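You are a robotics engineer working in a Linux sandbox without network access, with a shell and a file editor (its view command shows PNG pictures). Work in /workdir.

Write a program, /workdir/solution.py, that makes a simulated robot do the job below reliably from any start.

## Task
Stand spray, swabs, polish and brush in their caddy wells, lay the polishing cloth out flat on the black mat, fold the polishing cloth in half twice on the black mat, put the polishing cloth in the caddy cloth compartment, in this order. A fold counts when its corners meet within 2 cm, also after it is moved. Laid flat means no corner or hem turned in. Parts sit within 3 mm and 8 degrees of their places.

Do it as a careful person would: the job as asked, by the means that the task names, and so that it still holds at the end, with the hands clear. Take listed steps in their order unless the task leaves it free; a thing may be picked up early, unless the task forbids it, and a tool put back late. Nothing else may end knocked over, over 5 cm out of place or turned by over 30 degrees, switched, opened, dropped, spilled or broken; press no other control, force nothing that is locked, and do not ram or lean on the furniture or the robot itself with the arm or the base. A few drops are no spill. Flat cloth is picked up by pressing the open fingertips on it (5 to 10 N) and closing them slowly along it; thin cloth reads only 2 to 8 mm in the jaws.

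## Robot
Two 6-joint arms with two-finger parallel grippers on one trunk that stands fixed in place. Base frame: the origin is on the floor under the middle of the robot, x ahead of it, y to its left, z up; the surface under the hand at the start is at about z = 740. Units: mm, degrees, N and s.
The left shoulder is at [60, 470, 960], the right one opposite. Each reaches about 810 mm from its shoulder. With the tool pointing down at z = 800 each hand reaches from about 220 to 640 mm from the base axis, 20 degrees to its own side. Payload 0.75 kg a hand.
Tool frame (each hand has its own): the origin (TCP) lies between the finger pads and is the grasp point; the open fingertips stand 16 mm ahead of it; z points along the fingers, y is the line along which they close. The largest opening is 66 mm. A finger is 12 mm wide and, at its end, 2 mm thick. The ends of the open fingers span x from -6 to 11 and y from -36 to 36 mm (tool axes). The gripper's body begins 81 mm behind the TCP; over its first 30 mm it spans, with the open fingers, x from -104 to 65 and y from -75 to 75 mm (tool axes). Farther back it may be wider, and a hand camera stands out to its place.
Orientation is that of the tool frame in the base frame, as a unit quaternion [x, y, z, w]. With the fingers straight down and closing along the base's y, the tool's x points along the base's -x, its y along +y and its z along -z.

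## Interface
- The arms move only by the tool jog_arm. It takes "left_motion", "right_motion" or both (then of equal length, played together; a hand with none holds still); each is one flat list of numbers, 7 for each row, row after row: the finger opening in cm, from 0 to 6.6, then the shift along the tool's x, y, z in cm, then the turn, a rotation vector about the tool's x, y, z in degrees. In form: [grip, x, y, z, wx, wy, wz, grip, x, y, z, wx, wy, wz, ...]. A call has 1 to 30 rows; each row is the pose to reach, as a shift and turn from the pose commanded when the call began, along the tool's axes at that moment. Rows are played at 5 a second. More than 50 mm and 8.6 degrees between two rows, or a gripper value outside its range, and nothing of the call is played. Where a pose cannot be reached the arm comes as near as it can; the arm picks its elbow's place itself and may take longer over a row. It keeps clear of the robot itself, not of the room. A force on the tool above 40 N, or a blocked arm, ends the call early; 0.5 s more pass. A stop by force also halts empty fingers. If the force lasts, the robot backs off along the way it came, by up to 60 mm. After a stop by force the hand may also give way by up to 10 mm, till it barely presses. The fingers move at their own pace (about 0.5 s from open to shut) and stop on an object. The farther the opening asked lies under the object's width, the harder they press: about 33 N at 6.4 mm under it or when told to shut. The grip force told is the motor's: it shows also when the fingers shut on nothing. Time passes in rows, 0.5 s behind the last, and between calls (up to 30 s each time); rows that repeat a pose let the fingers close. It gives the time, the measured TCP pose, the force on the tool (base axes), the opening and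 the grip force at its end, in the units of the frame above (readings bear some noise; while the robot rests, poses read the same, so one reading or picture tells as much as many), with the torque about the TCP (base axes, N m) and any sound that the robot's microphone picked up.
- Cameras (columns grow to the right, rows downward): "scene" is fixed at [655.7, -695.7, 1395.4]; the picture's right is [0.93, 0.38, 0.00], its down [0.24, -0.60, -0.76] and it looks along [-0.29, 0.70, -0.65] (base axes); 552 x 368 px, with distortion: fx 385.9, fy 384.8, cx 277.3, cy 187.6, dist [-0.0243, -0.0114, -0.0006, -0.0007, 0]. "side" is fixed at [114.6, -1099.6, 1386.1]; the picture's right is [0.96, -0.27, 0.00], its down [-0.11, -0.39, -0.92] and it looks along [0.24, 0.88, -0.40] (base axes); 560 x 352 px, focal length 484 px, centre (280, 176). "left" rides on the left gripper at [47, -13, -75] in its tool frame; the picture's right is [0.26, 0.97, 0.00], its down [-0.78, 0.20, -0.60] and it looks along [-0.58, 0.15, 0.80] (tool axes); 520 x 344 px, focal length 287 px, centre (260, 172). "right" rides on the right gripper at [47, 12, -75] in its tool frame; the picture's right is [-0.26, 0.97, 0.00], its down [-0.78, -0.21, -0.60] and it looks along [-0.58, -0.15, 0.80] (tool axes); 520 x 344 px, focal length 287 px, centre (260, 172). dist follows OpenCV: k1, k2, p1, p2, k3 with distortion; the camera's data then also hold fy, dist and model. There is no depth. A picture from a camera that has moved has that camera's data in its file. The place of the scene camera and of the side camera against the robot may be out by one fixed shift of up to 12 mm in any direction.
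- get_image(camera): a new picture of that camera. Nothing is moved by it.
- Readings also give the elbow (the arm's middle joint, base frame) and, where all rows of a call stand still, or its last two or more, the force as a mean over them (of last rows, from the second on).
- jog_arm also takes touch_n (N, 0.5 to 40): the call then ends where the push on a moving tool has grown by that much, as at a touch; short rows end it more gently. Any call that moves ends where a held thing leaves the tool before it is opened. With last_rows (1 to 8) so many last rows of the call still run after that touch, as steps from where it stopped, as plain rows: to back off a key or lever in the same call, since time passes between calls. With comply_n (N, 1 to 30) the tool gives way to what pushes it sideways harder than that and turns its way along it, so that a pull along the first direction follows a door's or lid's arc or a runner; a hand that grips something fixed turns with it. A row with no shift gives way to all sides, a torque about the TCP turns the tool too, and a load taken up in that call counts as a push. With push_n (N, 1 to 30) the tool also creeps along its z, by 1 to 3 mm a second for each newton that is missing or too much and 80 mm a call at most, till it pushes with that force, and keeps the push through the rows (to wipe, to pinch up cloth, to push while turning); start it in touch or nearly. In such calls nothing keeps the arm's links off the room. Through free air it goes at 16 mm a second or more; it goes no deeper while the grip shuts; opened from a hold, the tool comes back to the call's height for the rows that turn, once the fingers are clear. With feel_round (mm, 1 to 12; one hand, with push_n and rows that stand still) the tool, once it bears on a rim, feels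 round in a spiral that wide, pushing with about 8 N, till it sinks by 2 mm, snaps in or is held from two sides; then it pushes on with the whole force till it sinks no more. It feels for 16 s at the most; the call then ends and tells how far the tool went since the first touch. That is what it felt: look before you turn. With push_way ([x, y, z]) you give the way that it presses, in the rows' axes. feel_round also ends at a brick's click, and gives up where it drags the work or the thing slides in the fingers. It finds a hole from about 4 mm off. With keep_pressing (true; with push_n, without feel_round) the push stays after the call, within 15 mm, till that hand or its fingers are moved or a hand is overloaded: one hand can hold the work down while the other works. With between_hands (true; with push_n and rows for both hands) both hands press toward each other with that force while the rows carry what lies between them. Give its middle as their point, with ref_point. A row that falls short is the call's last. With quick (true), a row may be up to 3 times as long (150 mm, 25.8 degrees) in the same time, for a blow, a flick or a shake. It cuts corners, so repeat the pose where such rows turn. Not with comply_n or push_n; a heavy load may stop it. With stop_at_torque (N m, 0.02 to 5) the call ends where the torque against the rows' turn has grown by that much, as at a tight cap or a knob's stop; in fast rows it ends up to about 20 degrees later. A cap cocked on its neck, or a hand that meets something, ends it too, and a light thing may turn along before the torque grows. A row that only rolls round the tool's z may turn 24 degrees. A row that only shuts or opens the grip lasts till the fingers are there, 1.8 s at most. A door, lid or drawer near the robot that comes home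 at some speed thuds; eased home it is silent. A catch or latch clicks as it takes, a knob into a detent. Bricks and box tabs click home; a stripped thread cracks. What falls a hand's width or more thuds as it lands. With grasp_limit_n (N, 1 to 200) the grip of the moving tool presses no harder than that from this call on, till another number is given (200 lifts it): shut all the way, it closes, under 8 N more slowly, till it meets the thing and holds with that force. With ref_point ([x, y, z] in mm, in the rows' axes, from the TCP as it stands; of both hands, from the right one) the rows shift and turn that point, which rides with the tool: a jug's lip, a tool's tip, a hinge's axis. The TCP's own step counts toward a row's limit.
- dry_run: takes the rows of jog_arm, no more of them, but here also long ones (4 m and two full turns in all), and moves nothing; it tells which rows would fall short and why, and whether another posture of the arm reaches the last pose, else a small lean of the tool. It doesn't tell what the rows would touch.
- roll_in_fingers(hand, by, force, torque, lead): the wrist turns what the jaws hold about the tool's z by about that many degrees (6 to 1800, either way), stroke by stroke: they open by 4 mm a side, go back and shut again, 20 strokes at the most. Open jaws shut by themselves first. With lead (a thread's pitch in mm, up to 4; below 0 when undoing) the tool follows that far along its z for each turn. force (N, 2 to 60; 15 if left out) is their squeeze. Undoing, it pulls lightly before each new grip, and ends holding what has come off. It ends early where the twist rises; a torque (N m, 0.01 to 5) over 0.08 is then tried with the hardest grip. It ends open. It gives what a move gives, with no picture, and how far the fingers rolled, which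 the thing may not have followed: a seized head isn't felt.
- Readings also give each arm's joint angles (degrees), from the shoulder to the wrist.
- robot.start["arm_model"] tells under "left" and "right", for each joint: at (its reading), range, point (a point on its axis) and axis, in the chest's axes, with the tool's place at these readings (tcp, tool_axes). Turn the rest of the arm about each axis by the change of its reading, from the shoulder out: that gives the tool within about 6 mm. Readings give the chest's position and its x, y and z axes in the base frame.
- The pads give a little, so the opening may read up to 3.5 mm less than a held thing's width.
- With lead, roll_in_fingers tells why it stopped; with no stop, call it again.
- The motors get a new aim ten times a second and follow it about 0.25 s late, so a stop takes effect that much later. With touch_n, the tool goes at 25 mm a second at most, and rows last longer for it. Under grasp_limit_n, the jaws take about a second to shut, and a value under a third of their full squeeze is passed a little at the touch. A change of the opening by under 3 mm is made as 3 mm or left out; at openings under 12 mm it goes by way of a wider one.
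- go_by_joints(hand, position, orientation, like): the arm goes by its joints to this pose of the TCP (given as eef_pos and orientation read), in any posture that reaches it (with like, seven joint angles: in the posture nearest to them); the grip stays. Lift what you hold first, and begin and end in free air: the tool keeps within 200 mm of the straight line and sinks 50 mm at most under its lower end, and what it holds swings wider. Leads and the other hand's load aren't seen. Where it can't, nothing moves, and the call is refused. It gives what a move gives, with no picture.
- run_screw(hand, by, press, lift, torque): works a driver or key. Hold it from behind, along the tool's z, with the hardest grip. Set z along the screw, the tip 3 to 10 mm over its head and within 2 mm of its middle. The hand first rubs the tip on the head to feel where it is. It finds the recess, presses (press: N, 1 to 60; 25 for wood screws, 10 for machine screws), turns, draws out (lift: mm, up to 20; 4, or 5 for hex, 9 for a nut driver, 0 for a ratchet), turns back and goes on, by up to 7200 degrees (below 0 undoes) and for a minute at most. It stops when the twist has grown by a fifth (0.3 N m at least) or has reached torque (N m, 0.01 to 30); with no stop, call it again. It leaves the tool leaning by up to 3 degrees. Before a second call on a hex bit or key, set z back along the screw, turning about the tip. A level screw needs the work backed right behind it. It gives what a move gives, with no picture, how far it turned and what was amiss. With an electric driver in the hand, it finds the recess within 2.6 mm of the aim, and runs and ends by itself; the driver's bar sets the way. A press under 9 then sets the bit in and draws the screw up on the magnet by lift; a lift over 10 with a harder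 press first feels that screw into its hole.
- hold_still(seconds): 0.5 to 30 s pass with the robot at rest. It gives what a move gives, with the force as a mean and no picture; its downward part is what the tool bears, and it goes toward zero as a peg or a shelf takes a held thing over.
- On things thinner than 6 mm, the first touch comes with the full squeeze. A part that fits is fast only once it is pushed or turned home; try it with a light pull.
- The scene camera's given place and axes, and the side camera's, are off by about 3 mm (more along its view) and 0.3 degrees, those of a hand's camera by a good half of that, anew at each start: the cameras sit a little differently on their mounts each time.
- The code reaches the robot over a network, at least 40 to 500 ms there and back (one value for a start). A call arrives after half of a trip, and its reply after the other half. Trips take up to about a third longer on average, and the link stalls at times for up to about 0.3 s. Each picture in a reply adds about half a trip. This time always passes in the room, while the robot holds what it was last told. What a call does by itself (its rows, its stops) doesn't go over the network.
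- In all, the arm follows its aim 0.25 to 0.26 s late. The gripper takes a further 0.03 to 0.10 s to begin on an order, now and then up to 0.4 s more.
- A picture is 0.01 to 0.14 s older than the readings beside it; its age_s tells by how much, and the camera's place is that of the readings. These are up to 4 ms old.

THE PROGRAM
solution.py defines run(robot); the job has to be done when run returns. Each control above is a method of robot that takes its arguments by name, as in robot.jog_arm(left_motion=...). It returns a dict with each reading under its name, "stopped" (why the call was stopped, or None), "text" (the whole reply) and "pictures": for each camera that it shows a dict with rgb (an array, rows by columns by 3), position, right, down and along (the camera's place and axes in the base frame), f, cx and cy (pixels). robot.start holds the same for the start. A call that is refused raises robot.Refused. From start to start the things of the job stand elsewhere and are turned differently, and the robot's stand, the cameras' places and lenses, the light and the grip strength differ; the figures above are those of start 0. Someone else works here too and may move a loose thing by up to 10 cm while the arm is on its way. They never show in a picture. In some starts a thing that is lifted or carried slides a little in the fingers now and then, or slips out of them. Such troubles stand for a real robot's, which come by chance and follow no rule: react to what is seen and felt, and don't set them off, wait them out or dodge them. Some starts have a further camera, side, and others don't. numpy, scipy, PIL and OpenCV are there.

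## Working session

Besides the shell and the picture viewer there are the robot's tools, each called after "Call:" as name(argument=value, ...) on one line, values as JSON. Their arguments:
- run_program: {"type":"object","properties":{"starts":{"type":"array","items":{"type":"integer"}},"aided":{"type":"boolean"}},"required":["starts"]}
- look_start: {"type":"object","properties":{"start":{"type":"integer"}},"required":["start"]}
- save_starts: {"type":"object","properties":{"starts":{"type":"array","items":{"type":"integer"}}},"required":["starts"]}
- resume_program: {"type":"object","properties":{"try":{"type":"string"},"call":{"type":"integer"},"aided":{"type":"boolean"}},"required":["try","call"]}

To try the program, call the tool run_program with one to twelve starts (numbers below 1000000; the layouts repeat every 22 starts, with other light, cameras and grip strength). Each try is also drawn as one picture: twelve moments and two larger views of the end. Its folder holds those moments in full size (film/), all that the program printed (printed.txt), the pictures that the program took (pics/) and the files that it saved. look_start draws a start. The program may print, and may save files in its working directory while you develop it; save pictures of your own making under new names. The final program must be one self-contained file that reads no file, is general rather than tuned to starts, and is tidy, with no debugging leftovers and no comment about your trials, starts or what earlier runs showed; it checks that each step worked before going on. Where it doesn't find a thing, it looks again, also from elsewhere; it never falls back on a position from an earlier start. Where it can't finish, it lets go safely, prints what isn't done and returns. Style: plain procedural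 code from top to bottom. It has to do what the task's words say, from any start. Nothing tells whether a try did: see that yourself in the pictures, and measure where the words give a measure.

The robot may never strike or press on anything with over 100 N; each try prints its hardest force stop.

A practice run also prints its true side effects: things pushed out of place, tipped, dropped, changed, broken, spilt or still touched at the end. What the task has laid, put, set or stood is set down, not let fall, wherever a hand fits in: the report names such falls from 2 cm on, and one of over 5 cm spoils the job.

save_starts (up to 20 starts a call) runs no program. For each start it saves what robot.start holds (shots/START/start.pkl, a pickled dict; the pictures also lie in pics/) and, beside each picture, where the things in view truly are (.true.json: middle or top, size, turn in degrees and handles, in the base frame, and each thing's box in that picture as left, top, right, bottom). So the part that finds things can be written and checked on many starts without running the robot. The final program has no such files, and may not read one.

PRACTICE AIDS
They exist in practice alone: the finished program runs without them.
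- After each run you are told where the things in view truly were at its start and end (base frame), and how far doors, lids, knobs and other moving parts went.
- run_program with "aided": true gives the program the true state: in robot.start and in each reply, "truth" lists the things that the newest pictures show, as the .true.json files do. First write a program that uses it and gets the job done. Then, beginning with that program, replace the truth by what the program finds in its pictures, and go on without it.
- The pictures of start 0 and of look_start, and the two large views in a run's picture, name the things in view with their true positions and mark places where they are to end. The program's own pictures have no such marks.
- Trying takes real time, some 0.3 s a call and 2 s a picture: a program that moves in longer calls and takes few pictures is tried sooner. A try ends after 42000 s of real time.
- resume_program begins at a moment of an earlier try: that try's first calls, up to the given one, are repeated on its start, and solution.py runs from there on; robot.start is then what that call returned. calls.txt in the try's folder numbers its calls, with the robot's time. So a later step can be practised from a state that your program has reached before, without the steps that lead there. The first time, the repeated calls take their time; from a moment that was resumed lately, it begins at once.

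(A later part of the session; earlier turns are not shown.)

Call:
run_program(starts=[27,36,41,42,43,44,46,48,52,53,56,60], aided=true)

```text
start 27: the program ran to its end; ended at 1432 s after 920 calls; force stops 0; side effects: none; picture: runs/035_start27/film.png
truly, at the start (base frame, mm): spray bottle middle [334.0, 16.0, 791.0], turned 15.0 degrees; swab tube middle [288.0, 275.0, 781.0], turned -70.0 degrees; polish bottle middle [366.0, 105.0, 777.0], turned 125.0 degrees; lens brush middle [316.0, 476.0, 780.0], turned -75.0 degrees; polishing cloth middle [453.0, -148.0, 754.0], its own corners [[407.0, -35.0, 741.0], [458.0, -112.0, 741.0], [595.0, -231.0, 741.0], [347.0, -209.0, 741.0]], 36% lying open; black mat top [413.0, -41.0, 740.0], turned -92.0 degrees; caddy cloth compartment top [422.0, 264.0, 744.0], turned -92.0 degrees; disc care caddy middle [423.0, 304.0, 753.0], turned -92.0 degrees
truly, at the end (base frame, mm): spray bottle middle [501.0, 402.0, 795.0], turned 73.0 degrees; swab tube middle [451.0, 403.0, 785.0], turned -33.0 degrees; polish bottle middle [404.0, 404.0, 781.0], turned 173.0 degrees; lens brush middle [359.0, 406.0, 784.0], turned -77.0 degrees; polishing cloth middle [434.0, -39.0, 742.0], its own corners [[579.0, 106.0, 741.0], [580.0, -189.0, 741.0], [288.0, -185.0, 743.0], [295.0, 99.0, 741.0]], 98% lying open; black mat top [413.0, -41.0, 740.0], turned -92.0 degrees; caddy cloth compartment top [423.0, 264.0, 744.0], turned -92.0 degrees; disc care caddy middle [424.0, 304.0, 753.0], turned -92.0 degrees
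Not done: polishing cloth (the cloth is not folded and stowed)

start 36: the program ran to its end; ended at 1380 s after 894 calls; force stops 0; side effects: none; picture: runs/035_start36/film.png
truly, at the start (base frame, mm): spray bottle middle [458.0, 37.0, 791.0], turned -168.0 degrees; swab tube middle [355.0, 422.0, 781.0], turned -36.0 degrees; polish bottle middle [343.0, 216.0, 777.0], turned -129.0 degrees; lens brush middle [317.0, 331.0, 780.0], turned -63.0 degrees; polishing cloth middle [591.0, -88.0, 756.0], its own corners [[531.0, 4.0, 741.0], [587.0, -75.0, 741.0], [705.0, -202.0, 741.0], [523.0, -101.0, 741.0]], 32% lying open; black mat top [483.0, -109.0, 740.0], turned -93.0 degrees; caddy cloth compartment top [501.0, 196.0, 744.0], turned -93.0 degrees; disc care caddy middle [503.0, 235.0, 753.0], turned -93.0 degrees
truly, at the end (base frame, mm): spray bottle middle [583.0, 330.0, 795.0], turned -125.0 degrees; swab tube middle [534.0, 333.0, 785.0], turned -30.0 degrees; polish bottle middle [486.0, 336.0, 781.0], turned -91.0 degrees; lens brush middle [441.0, 339.0, 784.0], turned -38.0 degrees; polishing cloth middle [482.0, -82.0, 744.0], its own corners [[544.0, 66.0, 751.0], [333.0, 9.0, 748.0], [370.0, -251.0, 746.0], [612.0, -181.0, 772.0]], 81% lying open; black mat top [483.0, -109.0, 740.0], turned -93.0 degrees; caddy cloth compartment top [501.0, 196.0, 744.0], turned -93.0 degrees; disc care caddy middle [504.0, 235.0, 753.0], turned -93.0 degrees
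Not done: polishing cloth (the cloth is not folded and stowed)

start 41: the program ran to its end; ended at 1313 s after 983 calls; force stops 0; side effects: none; picture: runs/035_start41/film.png
truly, at the start (base frame, mm): spray bottle middle [314.0, 316.0, 791.0], turned 150.0 degrees; swab tube middle [447.0, 64.0, 781.0], turned 145.0 degrees; polish bottle middle [337.0, 265.0, 777.0], turned 172.0 degrees; lens brush middle [419.0, 439.0, 780.0], turned -75.0 degrees; polishing cloth middle [475.0, -132.0, 755.0], its own corners [[468.0, -16.0, 741.0], [494.0, -99.0, 741.0], [571.0, -256.0, 741.0], [387.0, -138.0, 741.0]], 35% lying open; black mat top [463.0, -87.0, 740.0], turned -95.0 degrees; caddy cloth compartment top [491.0, 217.0, 744.0], turned -95.0 degrees; disc care caddy middle [494.0, 257.0, 753.0], turned -95.0 degrees
truly, at the end (base frame, mm): spray bottle middle [578.0, 349.0, 795.0], turned -160.0 degrees; swab tube middle [527.0, 353.0, 785.0], turned -174.0 degrees; polish bottle middle [481.0, 358.0, 781.0], turned -156.0 degrees; lens brush middle [436.0, 362.0, 784.0], turned -76.0 degrees; polishing cloth middle [469.0, -117.0, 752.0], its own corners [[540.0, -230.0, 764.0], [529.0, -215.0, 754.0], [442.0, -53.0, 741.0], [435.0, -122.0, 743.0]], 39% lying open; black mat top [463.0, -87.0, 740.0], turned -95.0 degrees; caddy cloth compartment top [491.0, 217.0, 744.0], turned -95.0 degrees; disc care caddy middle [495.0, 256.0, 753.0], turned -95.0 degrees
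Not done: polishing cloth (the cloth is not folded and stowed)

start 42: the program ran to its end; ended at 1212 s after 889 calls; force stops 1, the hardest at 45 N; side effects: none; picture: runs/035_start42/film.png
truly, at the start (base frame, mm): spray bottle middle [323.0, 125.0, 791.0], turned -116.0 degrees; swab tube middle [433.0, 429.0, 781.0], turned 98.0 degrees; polish bottle middle [324.0, 452.0, 777.0], turned -38.0 degrees; lens brush middle [312.0, 247.0, 780.0], turned -62.0 degrees; polishing cloth middle [507.0, -162.0, 754.0], its own corners [[504.0, -54.0, 741.0], [521.0, -135.0, 741.0], [581.0, -305.0, 741.0], [434.0, -156.0, 741.0]], 34% lying open; black mat top [488.0, -94.0, 740.0], turned -92.0 degrees; caddy cloth compartment top [501.0, 211.0, 744.0], turned -92.0 degrees; disc care caddy middle [502.0, 250.0, 753.0], turned -92.0 degrees
truly, at the end (base frame, mm): spray bottle middle [580.0, 346.0, 795.0], turned -65.0 degrees; swab tube middle [530.0, 350.0, 785.0], turned 101.0 degrees; polish bottle middle [483.0, 352.0, 781.0], turned -37.0 degrees; lens brush middle [437.0, 354.0, 784.0], turned -22.0 degrees; polishing cloth middle [447.0, -87.0, 744.0], its own corners [[446.0, 93.0, 741.0], [442.0, -135.0, 742.0], [456.0, -283.0, 741.0], [263.0, -61.0, 741.0]], 74% lying open; black mat top [488.0, -94.0, 740.0], turned -92.0 degrees; caddy cloth compartment top [497.0, 212.0, 744.0], turned -93.0 degrees; disc care caddy middle [500.0, 251.0, 753.0], turned -93.0 degrees
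Not done: polishing cloth (the cloth is not folded and stowed)

start 43: the program ran to its end; ended at 973 s after 774 calls; force stops 9, the hardest at 50 N; side effects: none; picture: runs/035_start43/film.png
truly, at the start (base frame, mm): spray bottle middle [374.0, 444.0, 791.0], turned -152.0 degrees; swab tube middle [468.0, -14.0, 781.0], turned -19.0 degrees; polish bottle middle [308.0, 259.0, 777.0], turned -126.0 degrees; lens brush middle [369.0, 301.0, 780.0], turned -106.0 degrees; polishing cloth middle [503.0, -136.0, 754.0], its own corners [[493.0, -38.0, 741.0], [475.0, -125.0, 741.0], [555.0, -286.0, 741.0], [419.0, -130.0, 741.0]], 32% lying open; black mat top [486.0, -85.0, 740.0], turned -94.0 degrees; caddy cloth compartment top [508.0, 220.0, 744.0], turned -94.0 degrees; disc care caddy middle [511.0, 259.0, 753.0], turned -94.0 degrees
truly, at the end (base frame, mm): spray bottle middle [593.0, 358.0, 795.0], turned -150.0 degrees; swab tube middle [543.0, 360.0, 785.0], turned 31.0 degrees; polish bottle middle [495.0, 363.0, 781.0], turned -120.0 degrees; lens brush middle [450.0, 365.0, 784.0], turned -81.0 degrees; polishing cloth middle [524.0, 229.0, 751.0], its own corners [[465.0, 150.0, 746.0], [460.0, 156.0, 752.0], [457.0, 158.0, 748.0], [453.0, 162.0, 748.0]], 25% lying open; black mat top [486.0, -85.0, 740.0], turned -94.0 degrees; caddy cloth compartment top [511.0, 223.0, 744.0], turned -93.0 degrees; disc care caddy middle [513.0, 262.0, 753.0], turned -93.0 degrees
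Not done: polishing cloth (the cloth is not folded and stowed)

start 44: the program ran to its end; ended at 1539 s after 945 calls; force stops 0; side effects: none; picture: runs/035_start44/film.png
truly, at the start (base frame, mm): spray bottle middle [293.0, 143.0, 791.0], turned 93.0 degrees; swab tube middle [340.0, 249.0, 781.0], turned -36.0 degrees; polish bottle middle [308.0, 427.0, 777.0], turned 44.0 degrees; lens brush middle [363.0, 410.0, 780.0], turned -122.0 degrees; polishing cloth middle [544.0, -66.0, 756.0], its own corners [[564.0, 45.0, 741.0], [556.0, -48.0, 741.0], [621.0, -171.0, 745.0], [433.0, -35.0, 741.0]], 31% lying open; black mat top [479.0, -76.0, 740.0], turned -93.0 degrees; caddy cloth compartment top [495.0, 229.0, 744.0], turned -93.0 degrees; disc care caddy middle [497.0, 269.0, 753.0], turned -93.0 degrees
truly, at the end (base frame, mm): spray bottle middle [576.0, 364.0, 795.0], turned 144.0 degrees; swab tube middle [527.0, 366.0, 785.0], turned 0.0 degrees; polish bottle middle [478.0, 370.0, 781.0], turned 52.0 degrees; lens brush middle [433.0, 372.0, 784.0], turned -113.0 degrees; polishing cloth middle [493.0, -68.0, 742.0], its own corners [[386.0, -212.0, 741.0], [623.0, -204.0, 754.0], [642.0, 63.0, 749.0], [403.0, 79.0, 741.0]], 89% lying open; black mat top [479.0, -76.0, 740.0], turned -93.0 degrees; caddy cloth compartment top [495.0, 229.0, 744.0], turned -93.0 degrees; disc care caddy middle [497.0, 268.0, 753.0], turned -93.0 degrees
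Not done: polishing cloth (the cloth is not folded and stowed)

start 46: the program ran to its end; ended at 1230 s after 906 calls; force stops 0; side effects: none; picture: runs/035_start46/film.png
truly, at the start (base frame, mm): spray bottle middle [320.0, 141.0, 791.0], turned 13.0 degrees; swab tube middle [345.0, 429.0, 781.0], turned -164.0 degrees; polish bottle middle [362.0, 231.0, 777.0], turned -114.0 degrees; lens brush middle [348.0, 370.0, 780.0], turned -121.0 degrees; polishing cloth middle [557.0, -151.0, 754.0], its own corners [[552.0, -34.0, 741.0], [571.0, -123.0, 742.0], [655.0, -274.0, 741.0], [438.0, -162.0, 741.0]], 34% lying open; black mat top [496.0, -124.0, 740.0], turned -96.0 degrees; caddy cloth compartment top [527.0, 180.0, 744.0], turned -96.0 degrees; disc care caddy middle [531.0, 220.0, 753.0], turned -96.0 degrees
truly, at the end (base frame, mm): spray bottle middle [616.0, 311.0, 795.0], turned 59.0 degrees; swab tube middle [566.0, 316.0, 785.0], turned -109.0 degrees; polish bottle middle [518.0, 322.0, 781.0], turned -82.0 degrees; lens brush middle [472.0, 326.0, 784.0], turned -107.0 degrees; polishing cloth middle [534.0, -134.0, 744.0], its own corners [[412.0, -292.0, 741.0], [402.0, 2.0, 742.0], [588.0, 0.0, 742.0], [603.0, -263.0, 743.0]], 79% lying open; black mat top [496.0, -124.0, 740.0], turned -96.0 degrees; caddy cloth compartment top [527.0, 180.0, 744.0], turned -96.0 degrees; disc care caddy middle [531.0, 220.0, 753.0], turned -96.0 degrees
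Not done: polishing cloth (the cloth is not folded and stowed)

start 48: the program ran to its end; ended at 1279 s after 925 calls; force stops 0; side effects: none; picture: runs/035_start48/film.png
truly, at the start (base frame, mm): spray bottle middle [294.0, 294.0, 791.0], turned 152.0 degrees; swab tube middle [308.0, 6.0, 781.0], turned 15.0 degrees; polish bottle middle [260.0, 459.0, 777.0], turned 154.0 degrees; lens brush middle [265.0, 347.0, 780.0], turned -115.0 degrees; polishing cloth middle [503.0, -26.0, 754.0], its own corners [[482.0, 83.0, 741.0], [496.0, -14.0, 742.0], [603.0, -148.0, 741.0], [393.0, -39.0, 743.0]], 34% lying open; black mat top [486.0, -12.0, 740.0], turned -83.0 degrees; caddy cloth compartment top [449.0, 292.0, 744.0], turned -83.0 degrees; disc care caddy middle [444.0, 331.0, 753.0], turned -83.0 degrees
truly, at the end (base frame, mm): spray bottle middle [506.0, 438.0, 795.0], turned -164.0 degrees; swab tube middle [457.0, 433.0, 785.0], turned 84.0 degrees; polish bottle middle [409.0, 427.0, 781.0], turned 163.0 degrees; lens brush middle [365.0, 421.0, 784.0], turned -74.0 degrees; polishing cloth middle [440.0, -41.0, 743.0], its own corners [[322.0, -203.0, 743.0], [579.0, -162.0, 746.0], [561.0, 121.0, 742.0], [286.0, 87.0, 742.0]], 95% lying open; black mat top [486.0, -12.0, 740.0], turned -83.0 degrees; caddy cloth compartment top [449.0, 292.0, 744.0], turned -83.0 degrees; disc care caddy middle [444.0, 331.0, 753.0], turned -83.0 degrees
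Not done: polishing cloth (the cloth is not folded and stowed)

start 52: the program ran to its end; ended at 1394 s after 962 calls; force stops 0; side effects: none; picture: runs/035_start52/film.png
truly, at the start (base frame, mm): spray bottle middle [331.0, 79.0, 791.0], turned 134.0 degrees; swab tube middle [369.0, 365.0, 781.0], turned -70.0 degrees; polish bottle middle [374.0, 302.0, 777.0], turned 165.0 degrees; lens brush middle [312.0, 407.0, 780.0], turned -84.0 degrees; polishing cloth middle [509.0, -42.0, 755.0], its own corners [[483.0, 60.0, 743.0], [514.0, -13.0, 741.0], [611.0, -158.0, 741.0], [397.0, -59.0, 743.0]], 33% lying open; black mat top [491.0, 0.0, 740.0], turned -93.0 degrees; caddy cloth compartment top [509.0, 305.0, 744.0], turned -93.0 degrees; disc care caddy middle [512.0, 344.0, 753.0], turned -93.0 degrees
truly, at the end (base frame, mm): spray bottle middle [592.0, 439.0, 795.0], turned -172.0 degrees; swab tube middle [543.0, 442.0, 785.0], turned -9.0 degrees; polish bottle middle [495.0, 445.0, 781.0], turned -171.0 degrees; lens brush middle [450.0, 448.0, 784.0], turned -73.0 degrees; polishing cloth middle [424.0, -10.0, 744.0], its own corners [[550.0, 142.0, 741.0], [553.0, -154.0, 741.0], [335.0, -160.0, 744.0], [321.0, 130.0, 744.0]], 75% lying open; black mat top [491.0, 0.0, 740.0], turned -93.0 degrees; caddy cloth compartment top [510.0, 305.0, 744.0], turned -94.0 degrees; disc care caddy middle [512.0, 344.0, 753.0], turned -94.0 degrees
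Not done: polishing cloth (the cloth is not folded and stowed)

start 53: the program ran to its end; ended at 1293 s after 921 calls; force stops 0; side effects: none; picture: runs/035_start53/film.png
truly, at the start (base frame, mm): spray bottle middle [327.0, 120.0, 791.0], turned 142.0 degrees; swab tube middle [288.0, 261.0, 781.0], turned 54.0 degrees; polish bottle middle [360.0, 430.0, 777.0], turned 46.0 degrees; lens brush middle [336.0, 306.0, 780.0], turned -128.0 degrees; polishing cloth middle [576.0, -143.0, 752.0], its own corners [[578.0, -27.0, 741.0], [567.0, -126.0, 741.0], [633.0, -312.0, 741.0], [455.0, -129.0, 741.0]], 40% lying open; black mat top [474.0, -100.0, 740.0], turned -93.0 degrees; caddy cloth compartment top [488.0, 205.0, 744.0], turned -93.0 degrees; disc care caddy middle [490.0, 245.0, 753.0], turned -93.0 degrees
truly, at the end (base frame, mm): spray bottle middle [568.0, 341.0, 795.0], turned -171.0 degrees; swab tube middle [518.0, 344.0, 785.0], turned 52.0 degrees; polish bottle middle [472.0, 346.0, 781.0], turned 51.0 degrees; lens brush middle [427.0, 347.0, 784.0], turned -102.0 degrees; polishing cloth middle [412.0, -89.0, 744.0], its own corners [[260.0, 41.0, 750.0], [300.0, -249.0, 753.0], [542.0, -227.0, 741.0], [526.0, 65.0, 742.0]], 88% lying open; black mat top [474.0, -100.0, 740.0], turned -93.0 degrees; caddy cloth compartment top [488.0, 205.0, 744.0], turned -93.0 degrees; disc care caddy middle [490.0, 244.0, 753.0], turned -93.0 degrees
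Not done: polishing cloth (the cloth is not folded and stowed)

start 56: the program ran to its end; ended at 1572 s after 944 calls; force stops 0; side effects: none; picture: runs/035_start56/film.png
truly, at the start (base frame, mm): spray bottle middle [338.0, 296.0, 791.0], turned -32.0 degrees; swab tube middle [366.0, -94.0, 781.0], turned -118.0 degrees; polish bottle middle [346.0, 166.0, 777.0], turned 159.0 degrees; lens brush middle [361.0, 237.0, 780.0], turned -106.0 degrees; polishing cloth middle [467.0, -124.0, 755.0], its own corners [[441.0, -15.0, 741.0], [472.0, -101.0, 741.0], [580.0, -206.0, 741.0], [351.0, -170.0, 741.0]], 32% lying open; black mat top [471.0, -124.0, 740.0], turned -97.0 degrees; caddy cloth compartment top [508.0, 179.0, 744.0], turned -97.0 degrees; disc care caddy middle [513.0, 219.0, 753.0], turned -97.0 degrees
truly, at the end (base frame, mm): spray bottle middle [599.0, 308.0, 795.0], turned 2.0 degrees; swab tube middle [550.0, 314.0, 785.0], turned -64.0 degrees; polish bottle middle [502.0, 320.0, 781.0], turned -147.0 degrees; lens brush middle [457.0, 326.0, 784.0], turned -76.0 degrees; polishing cloth middle [471.0, -119.0, 743.0], its own corners [[629.0, 8.0, 741.0], [607.0, -268.0, 745.0], [315.0, -256.0, 741.0], [344.0, 42.0, 741.0]], 92% lying open; black mat top [471.0, -124.0, 740.0], turned -97.0 degrees; caddy cloth compartment top [508.0, 179.0, 744.0], turned -97.0 degrees; disc care caddy middle [513.0, 218.0, 753.0], turned -97.0 degrees
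Not done: polishing cloth (the cloth is not folded and stowed)

start 60: the program ran to its end; ended at 1442 s after 967 calls; force stops 0; side effects: none; picture: runs/035_start60/film.png
truly, at the start (base frame, mm): spray bottle middle [330.0, 233.0, 791.0], turned 69.0 degrees; swab tube middle [329.0, 68.0, 781.0], turned -58.0 degrees; polish bottle middle [317.0, 324.0, 777.0], turned 139.0 degrees; lens brush middle [268.0, 302.0, 780.0], turned -93.0 degrees; polishing cloth middle [500.0, -26.0, 756.0], its own corners [[456.0, 73.0, 741.0], [500.0, -6.0, 741.0], [612.0, -134.0, 741.0], [393.0, -34.0, 741.0]], 33% lying open; black mat top [504.0, -48.0, 740.0], turned -87.0 degrees; caddy cloth compartment top [487.0, 257.0, 744.0], turned -87.0 degrees; disc care caddy middle [485.0, 297.0, 753.0], turned -87.0 degrees
truly, at the end (base frame, mm): spray bottle middle [553.0, 400.0, 795.0], turned 114.0 degrees; swab tube middle [504.0, 397.0, 785.0], turned -10.0 degrees; polish bottle middle [455.0, 395.0, 781.0], turned 135.0 degrees; lens brush middle [411.0, 392.0, 784.0], turned -50.0 degrees; polishing cloth middle [543.0, -33.0, 743.0], its own corners [[638.0, -165.0, 743.0], [617.0, 88.0, 754.0], [390.0, 101.0, 744.0], [446.0, -173.0, 770.0]], 84% lying open; black mat top [504.0, -48.0, 740.0], turned -87.0 degrees; caddy cloth compartment top [487.0, 257.0, 744.0], turned -87.0 degrees; disc care caddy middle [485.0, 297.0, 753.0], turned -87.0 degrees
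Not done: polishing cloth (the cloth is not folded and stowed)
```

```bash
cd /workdir; X='hold' python dev/sum.py runs/035_start{27,36,41,42,43} | cut -c1-235
```

```text
== 035_start27 {redo=0,redo1=0,by=corner,right=45.0,lift=22,wide=4} real 4458 
 215 - s0.34 200x278 S147,276,209,125 d59,0,24,135 h44 o0.36 D184,181,92,248,271,147 top43 | shut [2.4];
 253 pull s0.48 221x279 S118,225,181,281 d18,4,11,31 h64 o0.49 D149,208,92,286,279,201 top47 | LOSTr; shut [2.1,2.1]; hold 0 1.05 295 0 ['c3:3','c2:6'];
 303 spread s0.96 296x301 S278,290,282,294 d9,6,2,4 h3 o0.94 D280,277,289,295,413,393 top13 |
 341 draw s0.99 302x302 S289,293,292,294 d7,5,1,3 h4 o0.99 D291,289,293,293,418,407 top7 |
 381 iron s0.98 299x308 S291,296,296,292 d4,2,0,1 h3 o0.97 D294,289,296,293,407,422 top7 |
 424 iron s1.01 301x303 S295,295,297,299 d3,2,1,1 h4 o1.00 D295,294,296,299,420,416 top7 | shut [1.5,1.8]; OOR;
 467 fold1 s0.51 152x303 S144,299,148,298 d2,5,3,1 h1 o0.51 D4,5,297,299,300,297 top12 (4,150,4)(-1,-148,5)(-4,-150,1)(1,149,1) | TRY tent 3.30 D3,6,283,286,285,284 top41; shut [3.3,3.6] D12,11,247,264,256,256 top41;
 534 fold2 s0.27 166x154 S144,141,164,145 d4,8,10,6 h2 o0.26 D18,16,11,9,22,16 top25 (-9,6,1)(-4,4,11)(10,-4,7)(4,-7,1) | shut [3.3];
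 580 unfold s0.26 287x144 S274,28,269,34 d22,42,2,4 h10 o0.28 D256,38,285,15,252,29 top38 | LOSTl; shut [1.8,2.1]; hold 0 0.02 280 0 ['','c1:22'];
 632 turn s0.33 152x296 S38,264,69,295 d62,13,12,32 h12 o0.33 D236,61,293,17,244,60 top36 | LOSTr; shut [1.8,6.9]; hold 0 0.07 258 0 ['c0:3','c3:11'];
 679 turn s0.41 180x284 S157,274,42,268 d6,20,1,84 h18 o0.39 D260,122,279,32,286,136 top37 | shut [1.8,2.1]; hold 0 0.13 280 0 ['c0:13','c1:5'];
 729 turn s0.82 263x298 S233,287,249,279 d3,8,10,9 h14 o0.80 D217,210,281,265,368,324 top25 | shut [2.7,2.4]; hold 0 0.58 295 0 ['c3:11','c2:9'];
 779 spread s0.91 289x299 S262,287,269,288 d1,4,7,13 h9 o0.90 D265,263,287,278,395,377 top20 |
 818 draw s0.98 301x300 S287,287,277,291 d7,2,7,13 h8 o0.96 D276,288,285,280,407,391 top12 |
 859 iron s0.98 300x302 S286,294,281,289 d5,2,7,8 h4 o0.97 D281,288,294,279,402,405 top10 |
 899 iron s0.98 305x300 S288,296,281,294 d3,2,5,9 h6 o0.97 D281,291,295,283,417,395 top11 |
== 035_start36 {redo=0,redo1=0,by=corner,right=52.0,lift=22,wide=4} real 4786 
 217 - s0.30 160x279 S99,241,70,237 d35,19,147,5 h50 o0.32 D105,173,96,208,269,69 top47 | shut [2.8];
 255 pull s0.53 264x254 S222,137,236,252 d5,13,9,37 h22 o0.52 D209,223,100,256,264,274 top40 | shut [1.8,2.2]; hold 0 1.00 295 0 ['c3:2','c2:4'];
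 305 spread s0.96 297x298 S278,291,280,293 d13,4,4,6 h3 o0.95 D281,274,290,293,409,395 top12 |
 343 draw s0.98 303x300 S287,283,291,293 d12,3,2,5 h4 o0.98 D292,284,284,293,412,403 top10 |
 381 draw s0.99 302x300 S287,291,291,292 d11,3,3,4 h2 o1.00 D291,283,292,293,414,405 top8 |
 411 iron s0.97 299x312 S292,297,295,290 d4,3,2,1 h5 o0.96 D293,284,294,291,402,421 top8 | shut [2.2,1.6];
 456 fold1 s0.48 149x300 S136,295,140,292 d2,4,11,2 h3 o0.50 D5,9,294,296,296,295 top16 (6,148,1)(-1,-147,9)(-6,-149,1)(1,148,1) | TRY tent 3.60 D4,9,286,289,287,288 top34; shut [3.6,7.0] D4,8,254,258,256,257 top33;
 507 miss s0.48 151x293 S142,286,143,289 d4,3,5,3 h10 o0.49 D4,9,283,288,286,285 top13 | TRY tent 3.20 D4,9,278,284,280,281 top40; LOSTr; shut [3.2,3.4] D9,18,235,256,248,243 top39;
 573 fold2 s0.29 179x163 S147,131,176,142 d6,1,35,5 h9 o0.29 D17,35,24,40,58,8 top23 (-22,12,1)(0,3,7)(27,-19,3)(-5,5,1) | shut [0.0];
 601 unfold s0.28 179x157 S178,143,150,125 d33,4,5,1 h10 o0.28 D17,37,21,39,56,5 top23 | LOSTl; shut [1.8,1.8]; hold 0 0.10 295 25 ['','c2:3'];
 633 spread s0.28 180x161 S177,137,147,132 d28,10,6,1 h10 o0.29 D21,35,27,39,59,9 top22 | shut [1.6,1.2]; LOSTr; hold 2 0.03 295 25 ['','c2:3'];
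 664 spread s0.29 188x159 S151,126,153,154 d40,11,6,3 h12 o0.29 D28,53,19,39,66,14 top22 | shut [1.6,2.8]; OOR; hold 2 0.03 170 0 ['','']; OOR;
 708 turn s0.28 213x169 S208,104,157,110 d28,13,8,14 h32 o0.31 D39,46,67,73,112,30 top35 | shut [6.0,1.0]; hold 4 0.01 209 0 ['',''];
 754 turn s0.31 179x218 S135,130,123,185 d43,19,9,20 h12 o0.30 D43,51,85,98,136,46 top29 | LOSTl; shut [2.0,3.2]; hold 0 0.03 295 25 ['c0:3',''];
 808 spread s0.26 147x306 S61,293,21,294 d8,4,17,146 h31 o0.27 D199,110,232,195,294,88 top38 | LOSTr; shut [2.0,4.0]; hold 1 0.02 280 0 ['c0:8',''];
 860 turn s0.41 203x316 S82,312,242,174 d2,23,19,12 h49 o0.41 D225,65,243,174,308,141 top41 | shut [2.4,2.0]; hold 2 0.03 214 0 ['c0:8',''];
== 035_start41 {redo=0,redo1=0,by=corner,right=45.0,lift=14,wide=4} real 4466 
 211 - s0.34 181x269 S142,265,185,130 d29,9,20,6 h40 o0.35 D146,174,86,218,261,113 top44 | shut [2.4];
 249 pull s0.46 209x274 S83,224,185,272 d83,3,19,4 h14 o0.46 D124,186,83,270,253,176 top44 | shut [3.2,2.0]; hold 0 0.91 295 0 ['','c2:9'];
 300 spread s0.84 285x304 S272,289,224,295 d5,8,5,4 h13 o0.84 D200,272,287,291,405,335 top23 |
 339 draw s0.97 301x303 S289,290,261,293 d6,4,3,32 h6 o0.96 D243,288,290,280,419,356 top15 | shut [2.4,1.9]; hold 0 9 294 58 ['c3:12',''];
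 398 spread s0.55 172x307 S163,295,141,296 d12,4,3,8 h2 o0.54 D144,162,294,293,340,321 top23 | shut [1.9,2.6]; hold 1 0.33 295 0 ['c1:9','c0:6'];
 449 turn s0.94 293x303 S251,293,282,298 d8,10,15,3 h7 o0.93 D280,250,294,295,408,384 top28 | shut [2.9,3.1]; hold 0 0.14 280 0 ['c3:22','c2:10'];
 500 turn s0.87 265x303 S242,297,253,295 d5,2,14,6 h2 o0.86 D240,217,292,289,367,371 top19 | shut [3.4,2.7]; hold 0 0.87 295 0 ['c0:3','c1:11'];
 551 spread s0.92 280x305 S252,299,262,295 d8,3,13,7 h4 o0.90 D266,252,293,295,401,383 top20 | shut [2.6,2.9]; hold 1 0.14 280 0 ['c2:12',''];
 602 turn s0.89 269x306 S253,291,265,294 d5,6,8,5 h8 o0.88 D262,253,290,290,394,382 top14 |
 641 draw s0.95 291x302 S281,279,284,296 d7,7,6,5 h10 o0.94 D282,281,294,280,405,399 top10 | shut [1.9,4.8]; hold 0 9 295 20 ['c0:12','c1:15'];
 694 spread s0.74 233x303 S230,293,217,285 d8,6,3,3 h11 o0.73 D215,230,282,292,370,356 top20 | shut [2.0,2.4]; hold 1 0.19 295 0 ['c2:9','c3:5'];
 745 turn s0.92 281x304 S272,285,274,297 d5,13,0,4 h6 o0.91 D270,272,293,285,391,402 top12 |
 786 iron s0.98 296x306 S288,294,291,297 d5,5,1,3 h6 o0.97 D287,287,294,293,415,406 top9 | shut [4.4,1.9]; OOR;
 829 fold1 s0.50 147x306 S138,297,142,304 d5,4,3,3 h3 o0.50 D4,9,296,293,295,294 top15 (-1,149,1)(-4,-148,1)(5,-147,2)(-1,146,5) | TRY tent 3.20 D4,6,291,286,289,288 top28; shut [3.2,8.8] D3,9,263,255,257,261 top27;
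 882 miss s0.49 152x301 S140,282,149,294 d4,8,4,4 h5 o0.49 D9,13,289,285,280,294 top16 | TRY tent 3.60 D9,13,279,276,271,284 top29; shut [3.6,4.2] D7,27,261,244,241,264 top29;
 949 fold2 s0.28 166x169 S149,148,163,145 d2,2,21,2 h9 o0.28 D8,38,7,33,34,10 top20 (8,-2,6)(9,-7,11)(-20,17,1)(3,-8,3) | shut [7.7];
== 035_start42 {redo=0,redo1=0,by=corner,right=52.0,lift=14,wide=4} real 4197 
 212 - s0.31 171x274 S127,273,34,239 d61,10,26,1 h37 o0.34 D123,180,82,209,262,89 top41 | shut [2.0];
 251 pull s0.57 253x282 S159,184,241,254 d10,1,7,57 h21 o0.57 D162,210,82,258,269,202 top37 | shut [2.0,1.6]; hold 0 0.37 295 25 ['c3:21','c2:9'];
 306 spread s0.75 234x311 S224,288,202,302 d5,7,5,7 h7 o0.75 D192,224,290,267,383,307 top20 | shut [2.0,2.4]; hold 1 0.22 295 0 ['c1:9','c0:9'];
 357 turn s0.89 276x307 S248,300,266,291 d5,3,6,12 h6 o0.90 D267,253,292,290,404,377 top22 |
 386 draw s0.89 295x303 S266,274,284,293 d6,4,4,15 h28 o0.89 D286,268,275,290,408,383 top25 | shut [1.6,1.6]; hold 0 9 295 49 ['',''];
 443 spread s0.63 194x304 S176,296,155,301 d12,5,6,23 h3 o0.63 D159,176,296,279,346,319 top23 | shut [2.4,1.6]; hold 1 0.35 295 0 ['c1:8','c0:6'];
 494 turn s0.90 275x305 S266,292,266,293 d6,4,2,10 h10 o0.90 D270,268,290,290,403,388 top24 |
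 523 draw s0.92 296x302 S290,275,285,292 d5,3,3,12 h34 o0.92 D288,291,272,291,409,398 top25 |
 555 iron s0.99 300x301 S290,296,291,294 d3,3,3,1 h4 o0.98 D290,292,297,294,408,420 top7 | shut [2.4,2.0];
 600 fold1 s0.51 151x312 S146,299,148,297 d1,13,2,4 h4 o0.52 D10,24,296,296,286,307 top14 (3,143,8)(-14,-153,2)(7,-143,2)(4,154,8) | TRY tent 2.40 D9,24,287,289,279,297 top29; shut [2.4,8.8] D11,16,256,263,252,268 top28;
 648 miss s0.50 151x300 S147,291,147,292 d1,7,3,3 h3 o0.50 D6,16,288,288,283,293 top15 | TRY tent 2.80 D6,16,281,284,278,286 top27; shut [2.8,3.6] D10,11,245,261,251,255 top29;
 714 fold2 s0.27 164x153 S149,145,160,140 d4,3,3,8 h2 o0.26 D16,12,15,21,23,17 top20 (-10,6,1)(1,3,12)(13,2,9)(-4,-10,1) | shut [2.8];
 751 stow s0.25 162x150 S143,136,152,136 d10,0,14,8 h9 o0.25 D18,7,19,8,23,9 top27 (-11,9,5)(0,-3,14)(7,-4,12)(4,-2,5) | stopped in row 2 (left hand): the force on t; shut [0.0];
 779 stow s0.24 162x150 S128,137,154,130 d19,2,13,7 h6 o0.24 D18,6,19,9,24,9 top36 (-13,7,5)(2,-3,14)(8,-3,13)(4,-1,5) | shut [2.8];
 818 pull s0.31 160x272 S101,251,154,206 d0,14,2,23 h18 o0.32 D27,7,165,152,171,145 top44 | shut [2.4,0.0]; hold 1 0.11 214 0 ['','c2:6'];
 850 turn s0.32 148x292 S28,257,138,287 d56,2,13,15 h16 o0.33 D31,7,173,151,179,145 top37 | shut [1.6,2.0]; hold 1 0.06 280 0 ['',''];
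== 035_start43 {redo=0,redo1=0,by=corner,right=45.0,lift=22,wide=10} real 2754 
 212 - s0.30 167x271 S127,236,62,237 d50,9,131,3 h39 o0.32 D118,179,88,206,255,56 top43 | shut [2.7];
 251 pull s0.57 242x292 S166,174,228,291 d7,20,7,31 h16 o0.56 D193,163,88,291,250,212 top41 | shut [2.7,2.7]; hold 0 1.33 295 0 ['c3:4','c2:9'];
 301 spread s0.98 298x302 S278,292,285,295 d8,7,3,6 h3 o0.97 D282,277,292,295,413,397 top13 |
 340 draw s1.00 303x302 S290,287,295,295 d8,4,2,4 h3 o0.97 D292,288,288,293,416,405 top7 |
 381 iron s1.00 304x304 S293,297,296,294 d4,2,1,1 h3 o0.98 D294,291,296,294,409,422 top7 | shut [1.9,1.5];
 425 fold1 s0.51 152x305 S142,301,145,300 d1,5,4,3 h3 o0.51 D6,4,295,297,293,300 top11 (2,146,3)(2,-150,2)(-1,-147,1)(-3,151,1) | TRY tent 3.40 D5,3,282,283,280,285 top42; shut [3.4,3.4] D4,4,241,243,241,242 top42;
 490 fold2 s0.27 162x157 S145,152,154,145 d4,7,8,3 h1 o0.27 D14,6,7,8,7,14 top20 (-5,1,1)(-3,5,7)(2,1,3)(6,-7,3) | shut [3.0];
 526 stow s0.26 163x154 S147,148,149,145 d5,1,13,4 h6 o0.26 D17,5,10,5,11,9 top23 (-5,8,7)(-1,0,13)(1,-2,8)(5,-6,8) | stopped in row 2 (left hand): the force on t; shut [0.0];
 554 stow s0.26 162x153 S141,149,149,143 d9,0,14,4 h5 o0.26 D17,5,9,6,10,10 top25 (-6,7,7)(-1,1,13)(1,-2,8)(6,-6,8) | stopped in row 2 (left hand): the force on t; shut [0.0];
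 583 stow s0.26 162x153 S141,149,149,139 d8,1,14,5 h5 o0.26 D17,5,10,5,12,9 top26 (-7,7,7)(-1,0,12)(2,-2,8)(6,-5,8) | stopped in row 2 (left hand): the force on t; shut [0.0];
 612 stow s0.26 162x153 S138,150,148,140 d9,2,15,5 h4 o0.26 D17,5,9,5,12,10 top27 (-7,7,7)(-1,1,12)(2,-2,8)(6,-5,8) | stopped in row 2 (left hand): the force on t; shut [0.0];
 641 stow s0.26 162x153 S138,150,146,144 d9,1,14,6 h4 o0.26 D18,5,10,6,12,10 top27 (-6,7,6)(-1,1,12)(1,-2,8)(6,-6,8) | stopped in row 2 (left hand): the force on t; shut [0.0];
 670 stow s0.26 161x153 S138,149,147,143 d8,1,13,5 h4 o0.26 D17,5,10,5,12,10 top27 (-6,7,6)(-1,1,12)(1,-2,8)(6,-6,8) | stopped in row 2 (left hand): the force on t; shut [0.0];
 699 stow s0.26 162x153 S137,150,148,138 d4,2,13,8 h5 o0.25 D17,5,9,5,12,10 top29 (-6,7,6)(-1,1,12)(2,-2,8)(5,-6,8) | stopped in row 2 (left hand): the force on t; shut [0.0];
 728 stow s0.25 162x153 S133,149,149,139 d10,2,13,7 h5 o0.25 D17,5,9,5,11,10 top33 (-6,7,6)(-1,1,12)(2,-2,8)(5,-6,8) | stopped in row 2 (left hand): the force on t; shut [0.0];
 757 stow s0.25 162x153 S131,149,148,139 d9,3,13,7 h4 o0.25 D17,5,9,5,11,10 top35 (-6,7,6)(-1,1,12)(2,-2,8)(5,-6,8) | stopped in row 2 (left hand): the force on t; shut [0.0];
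```

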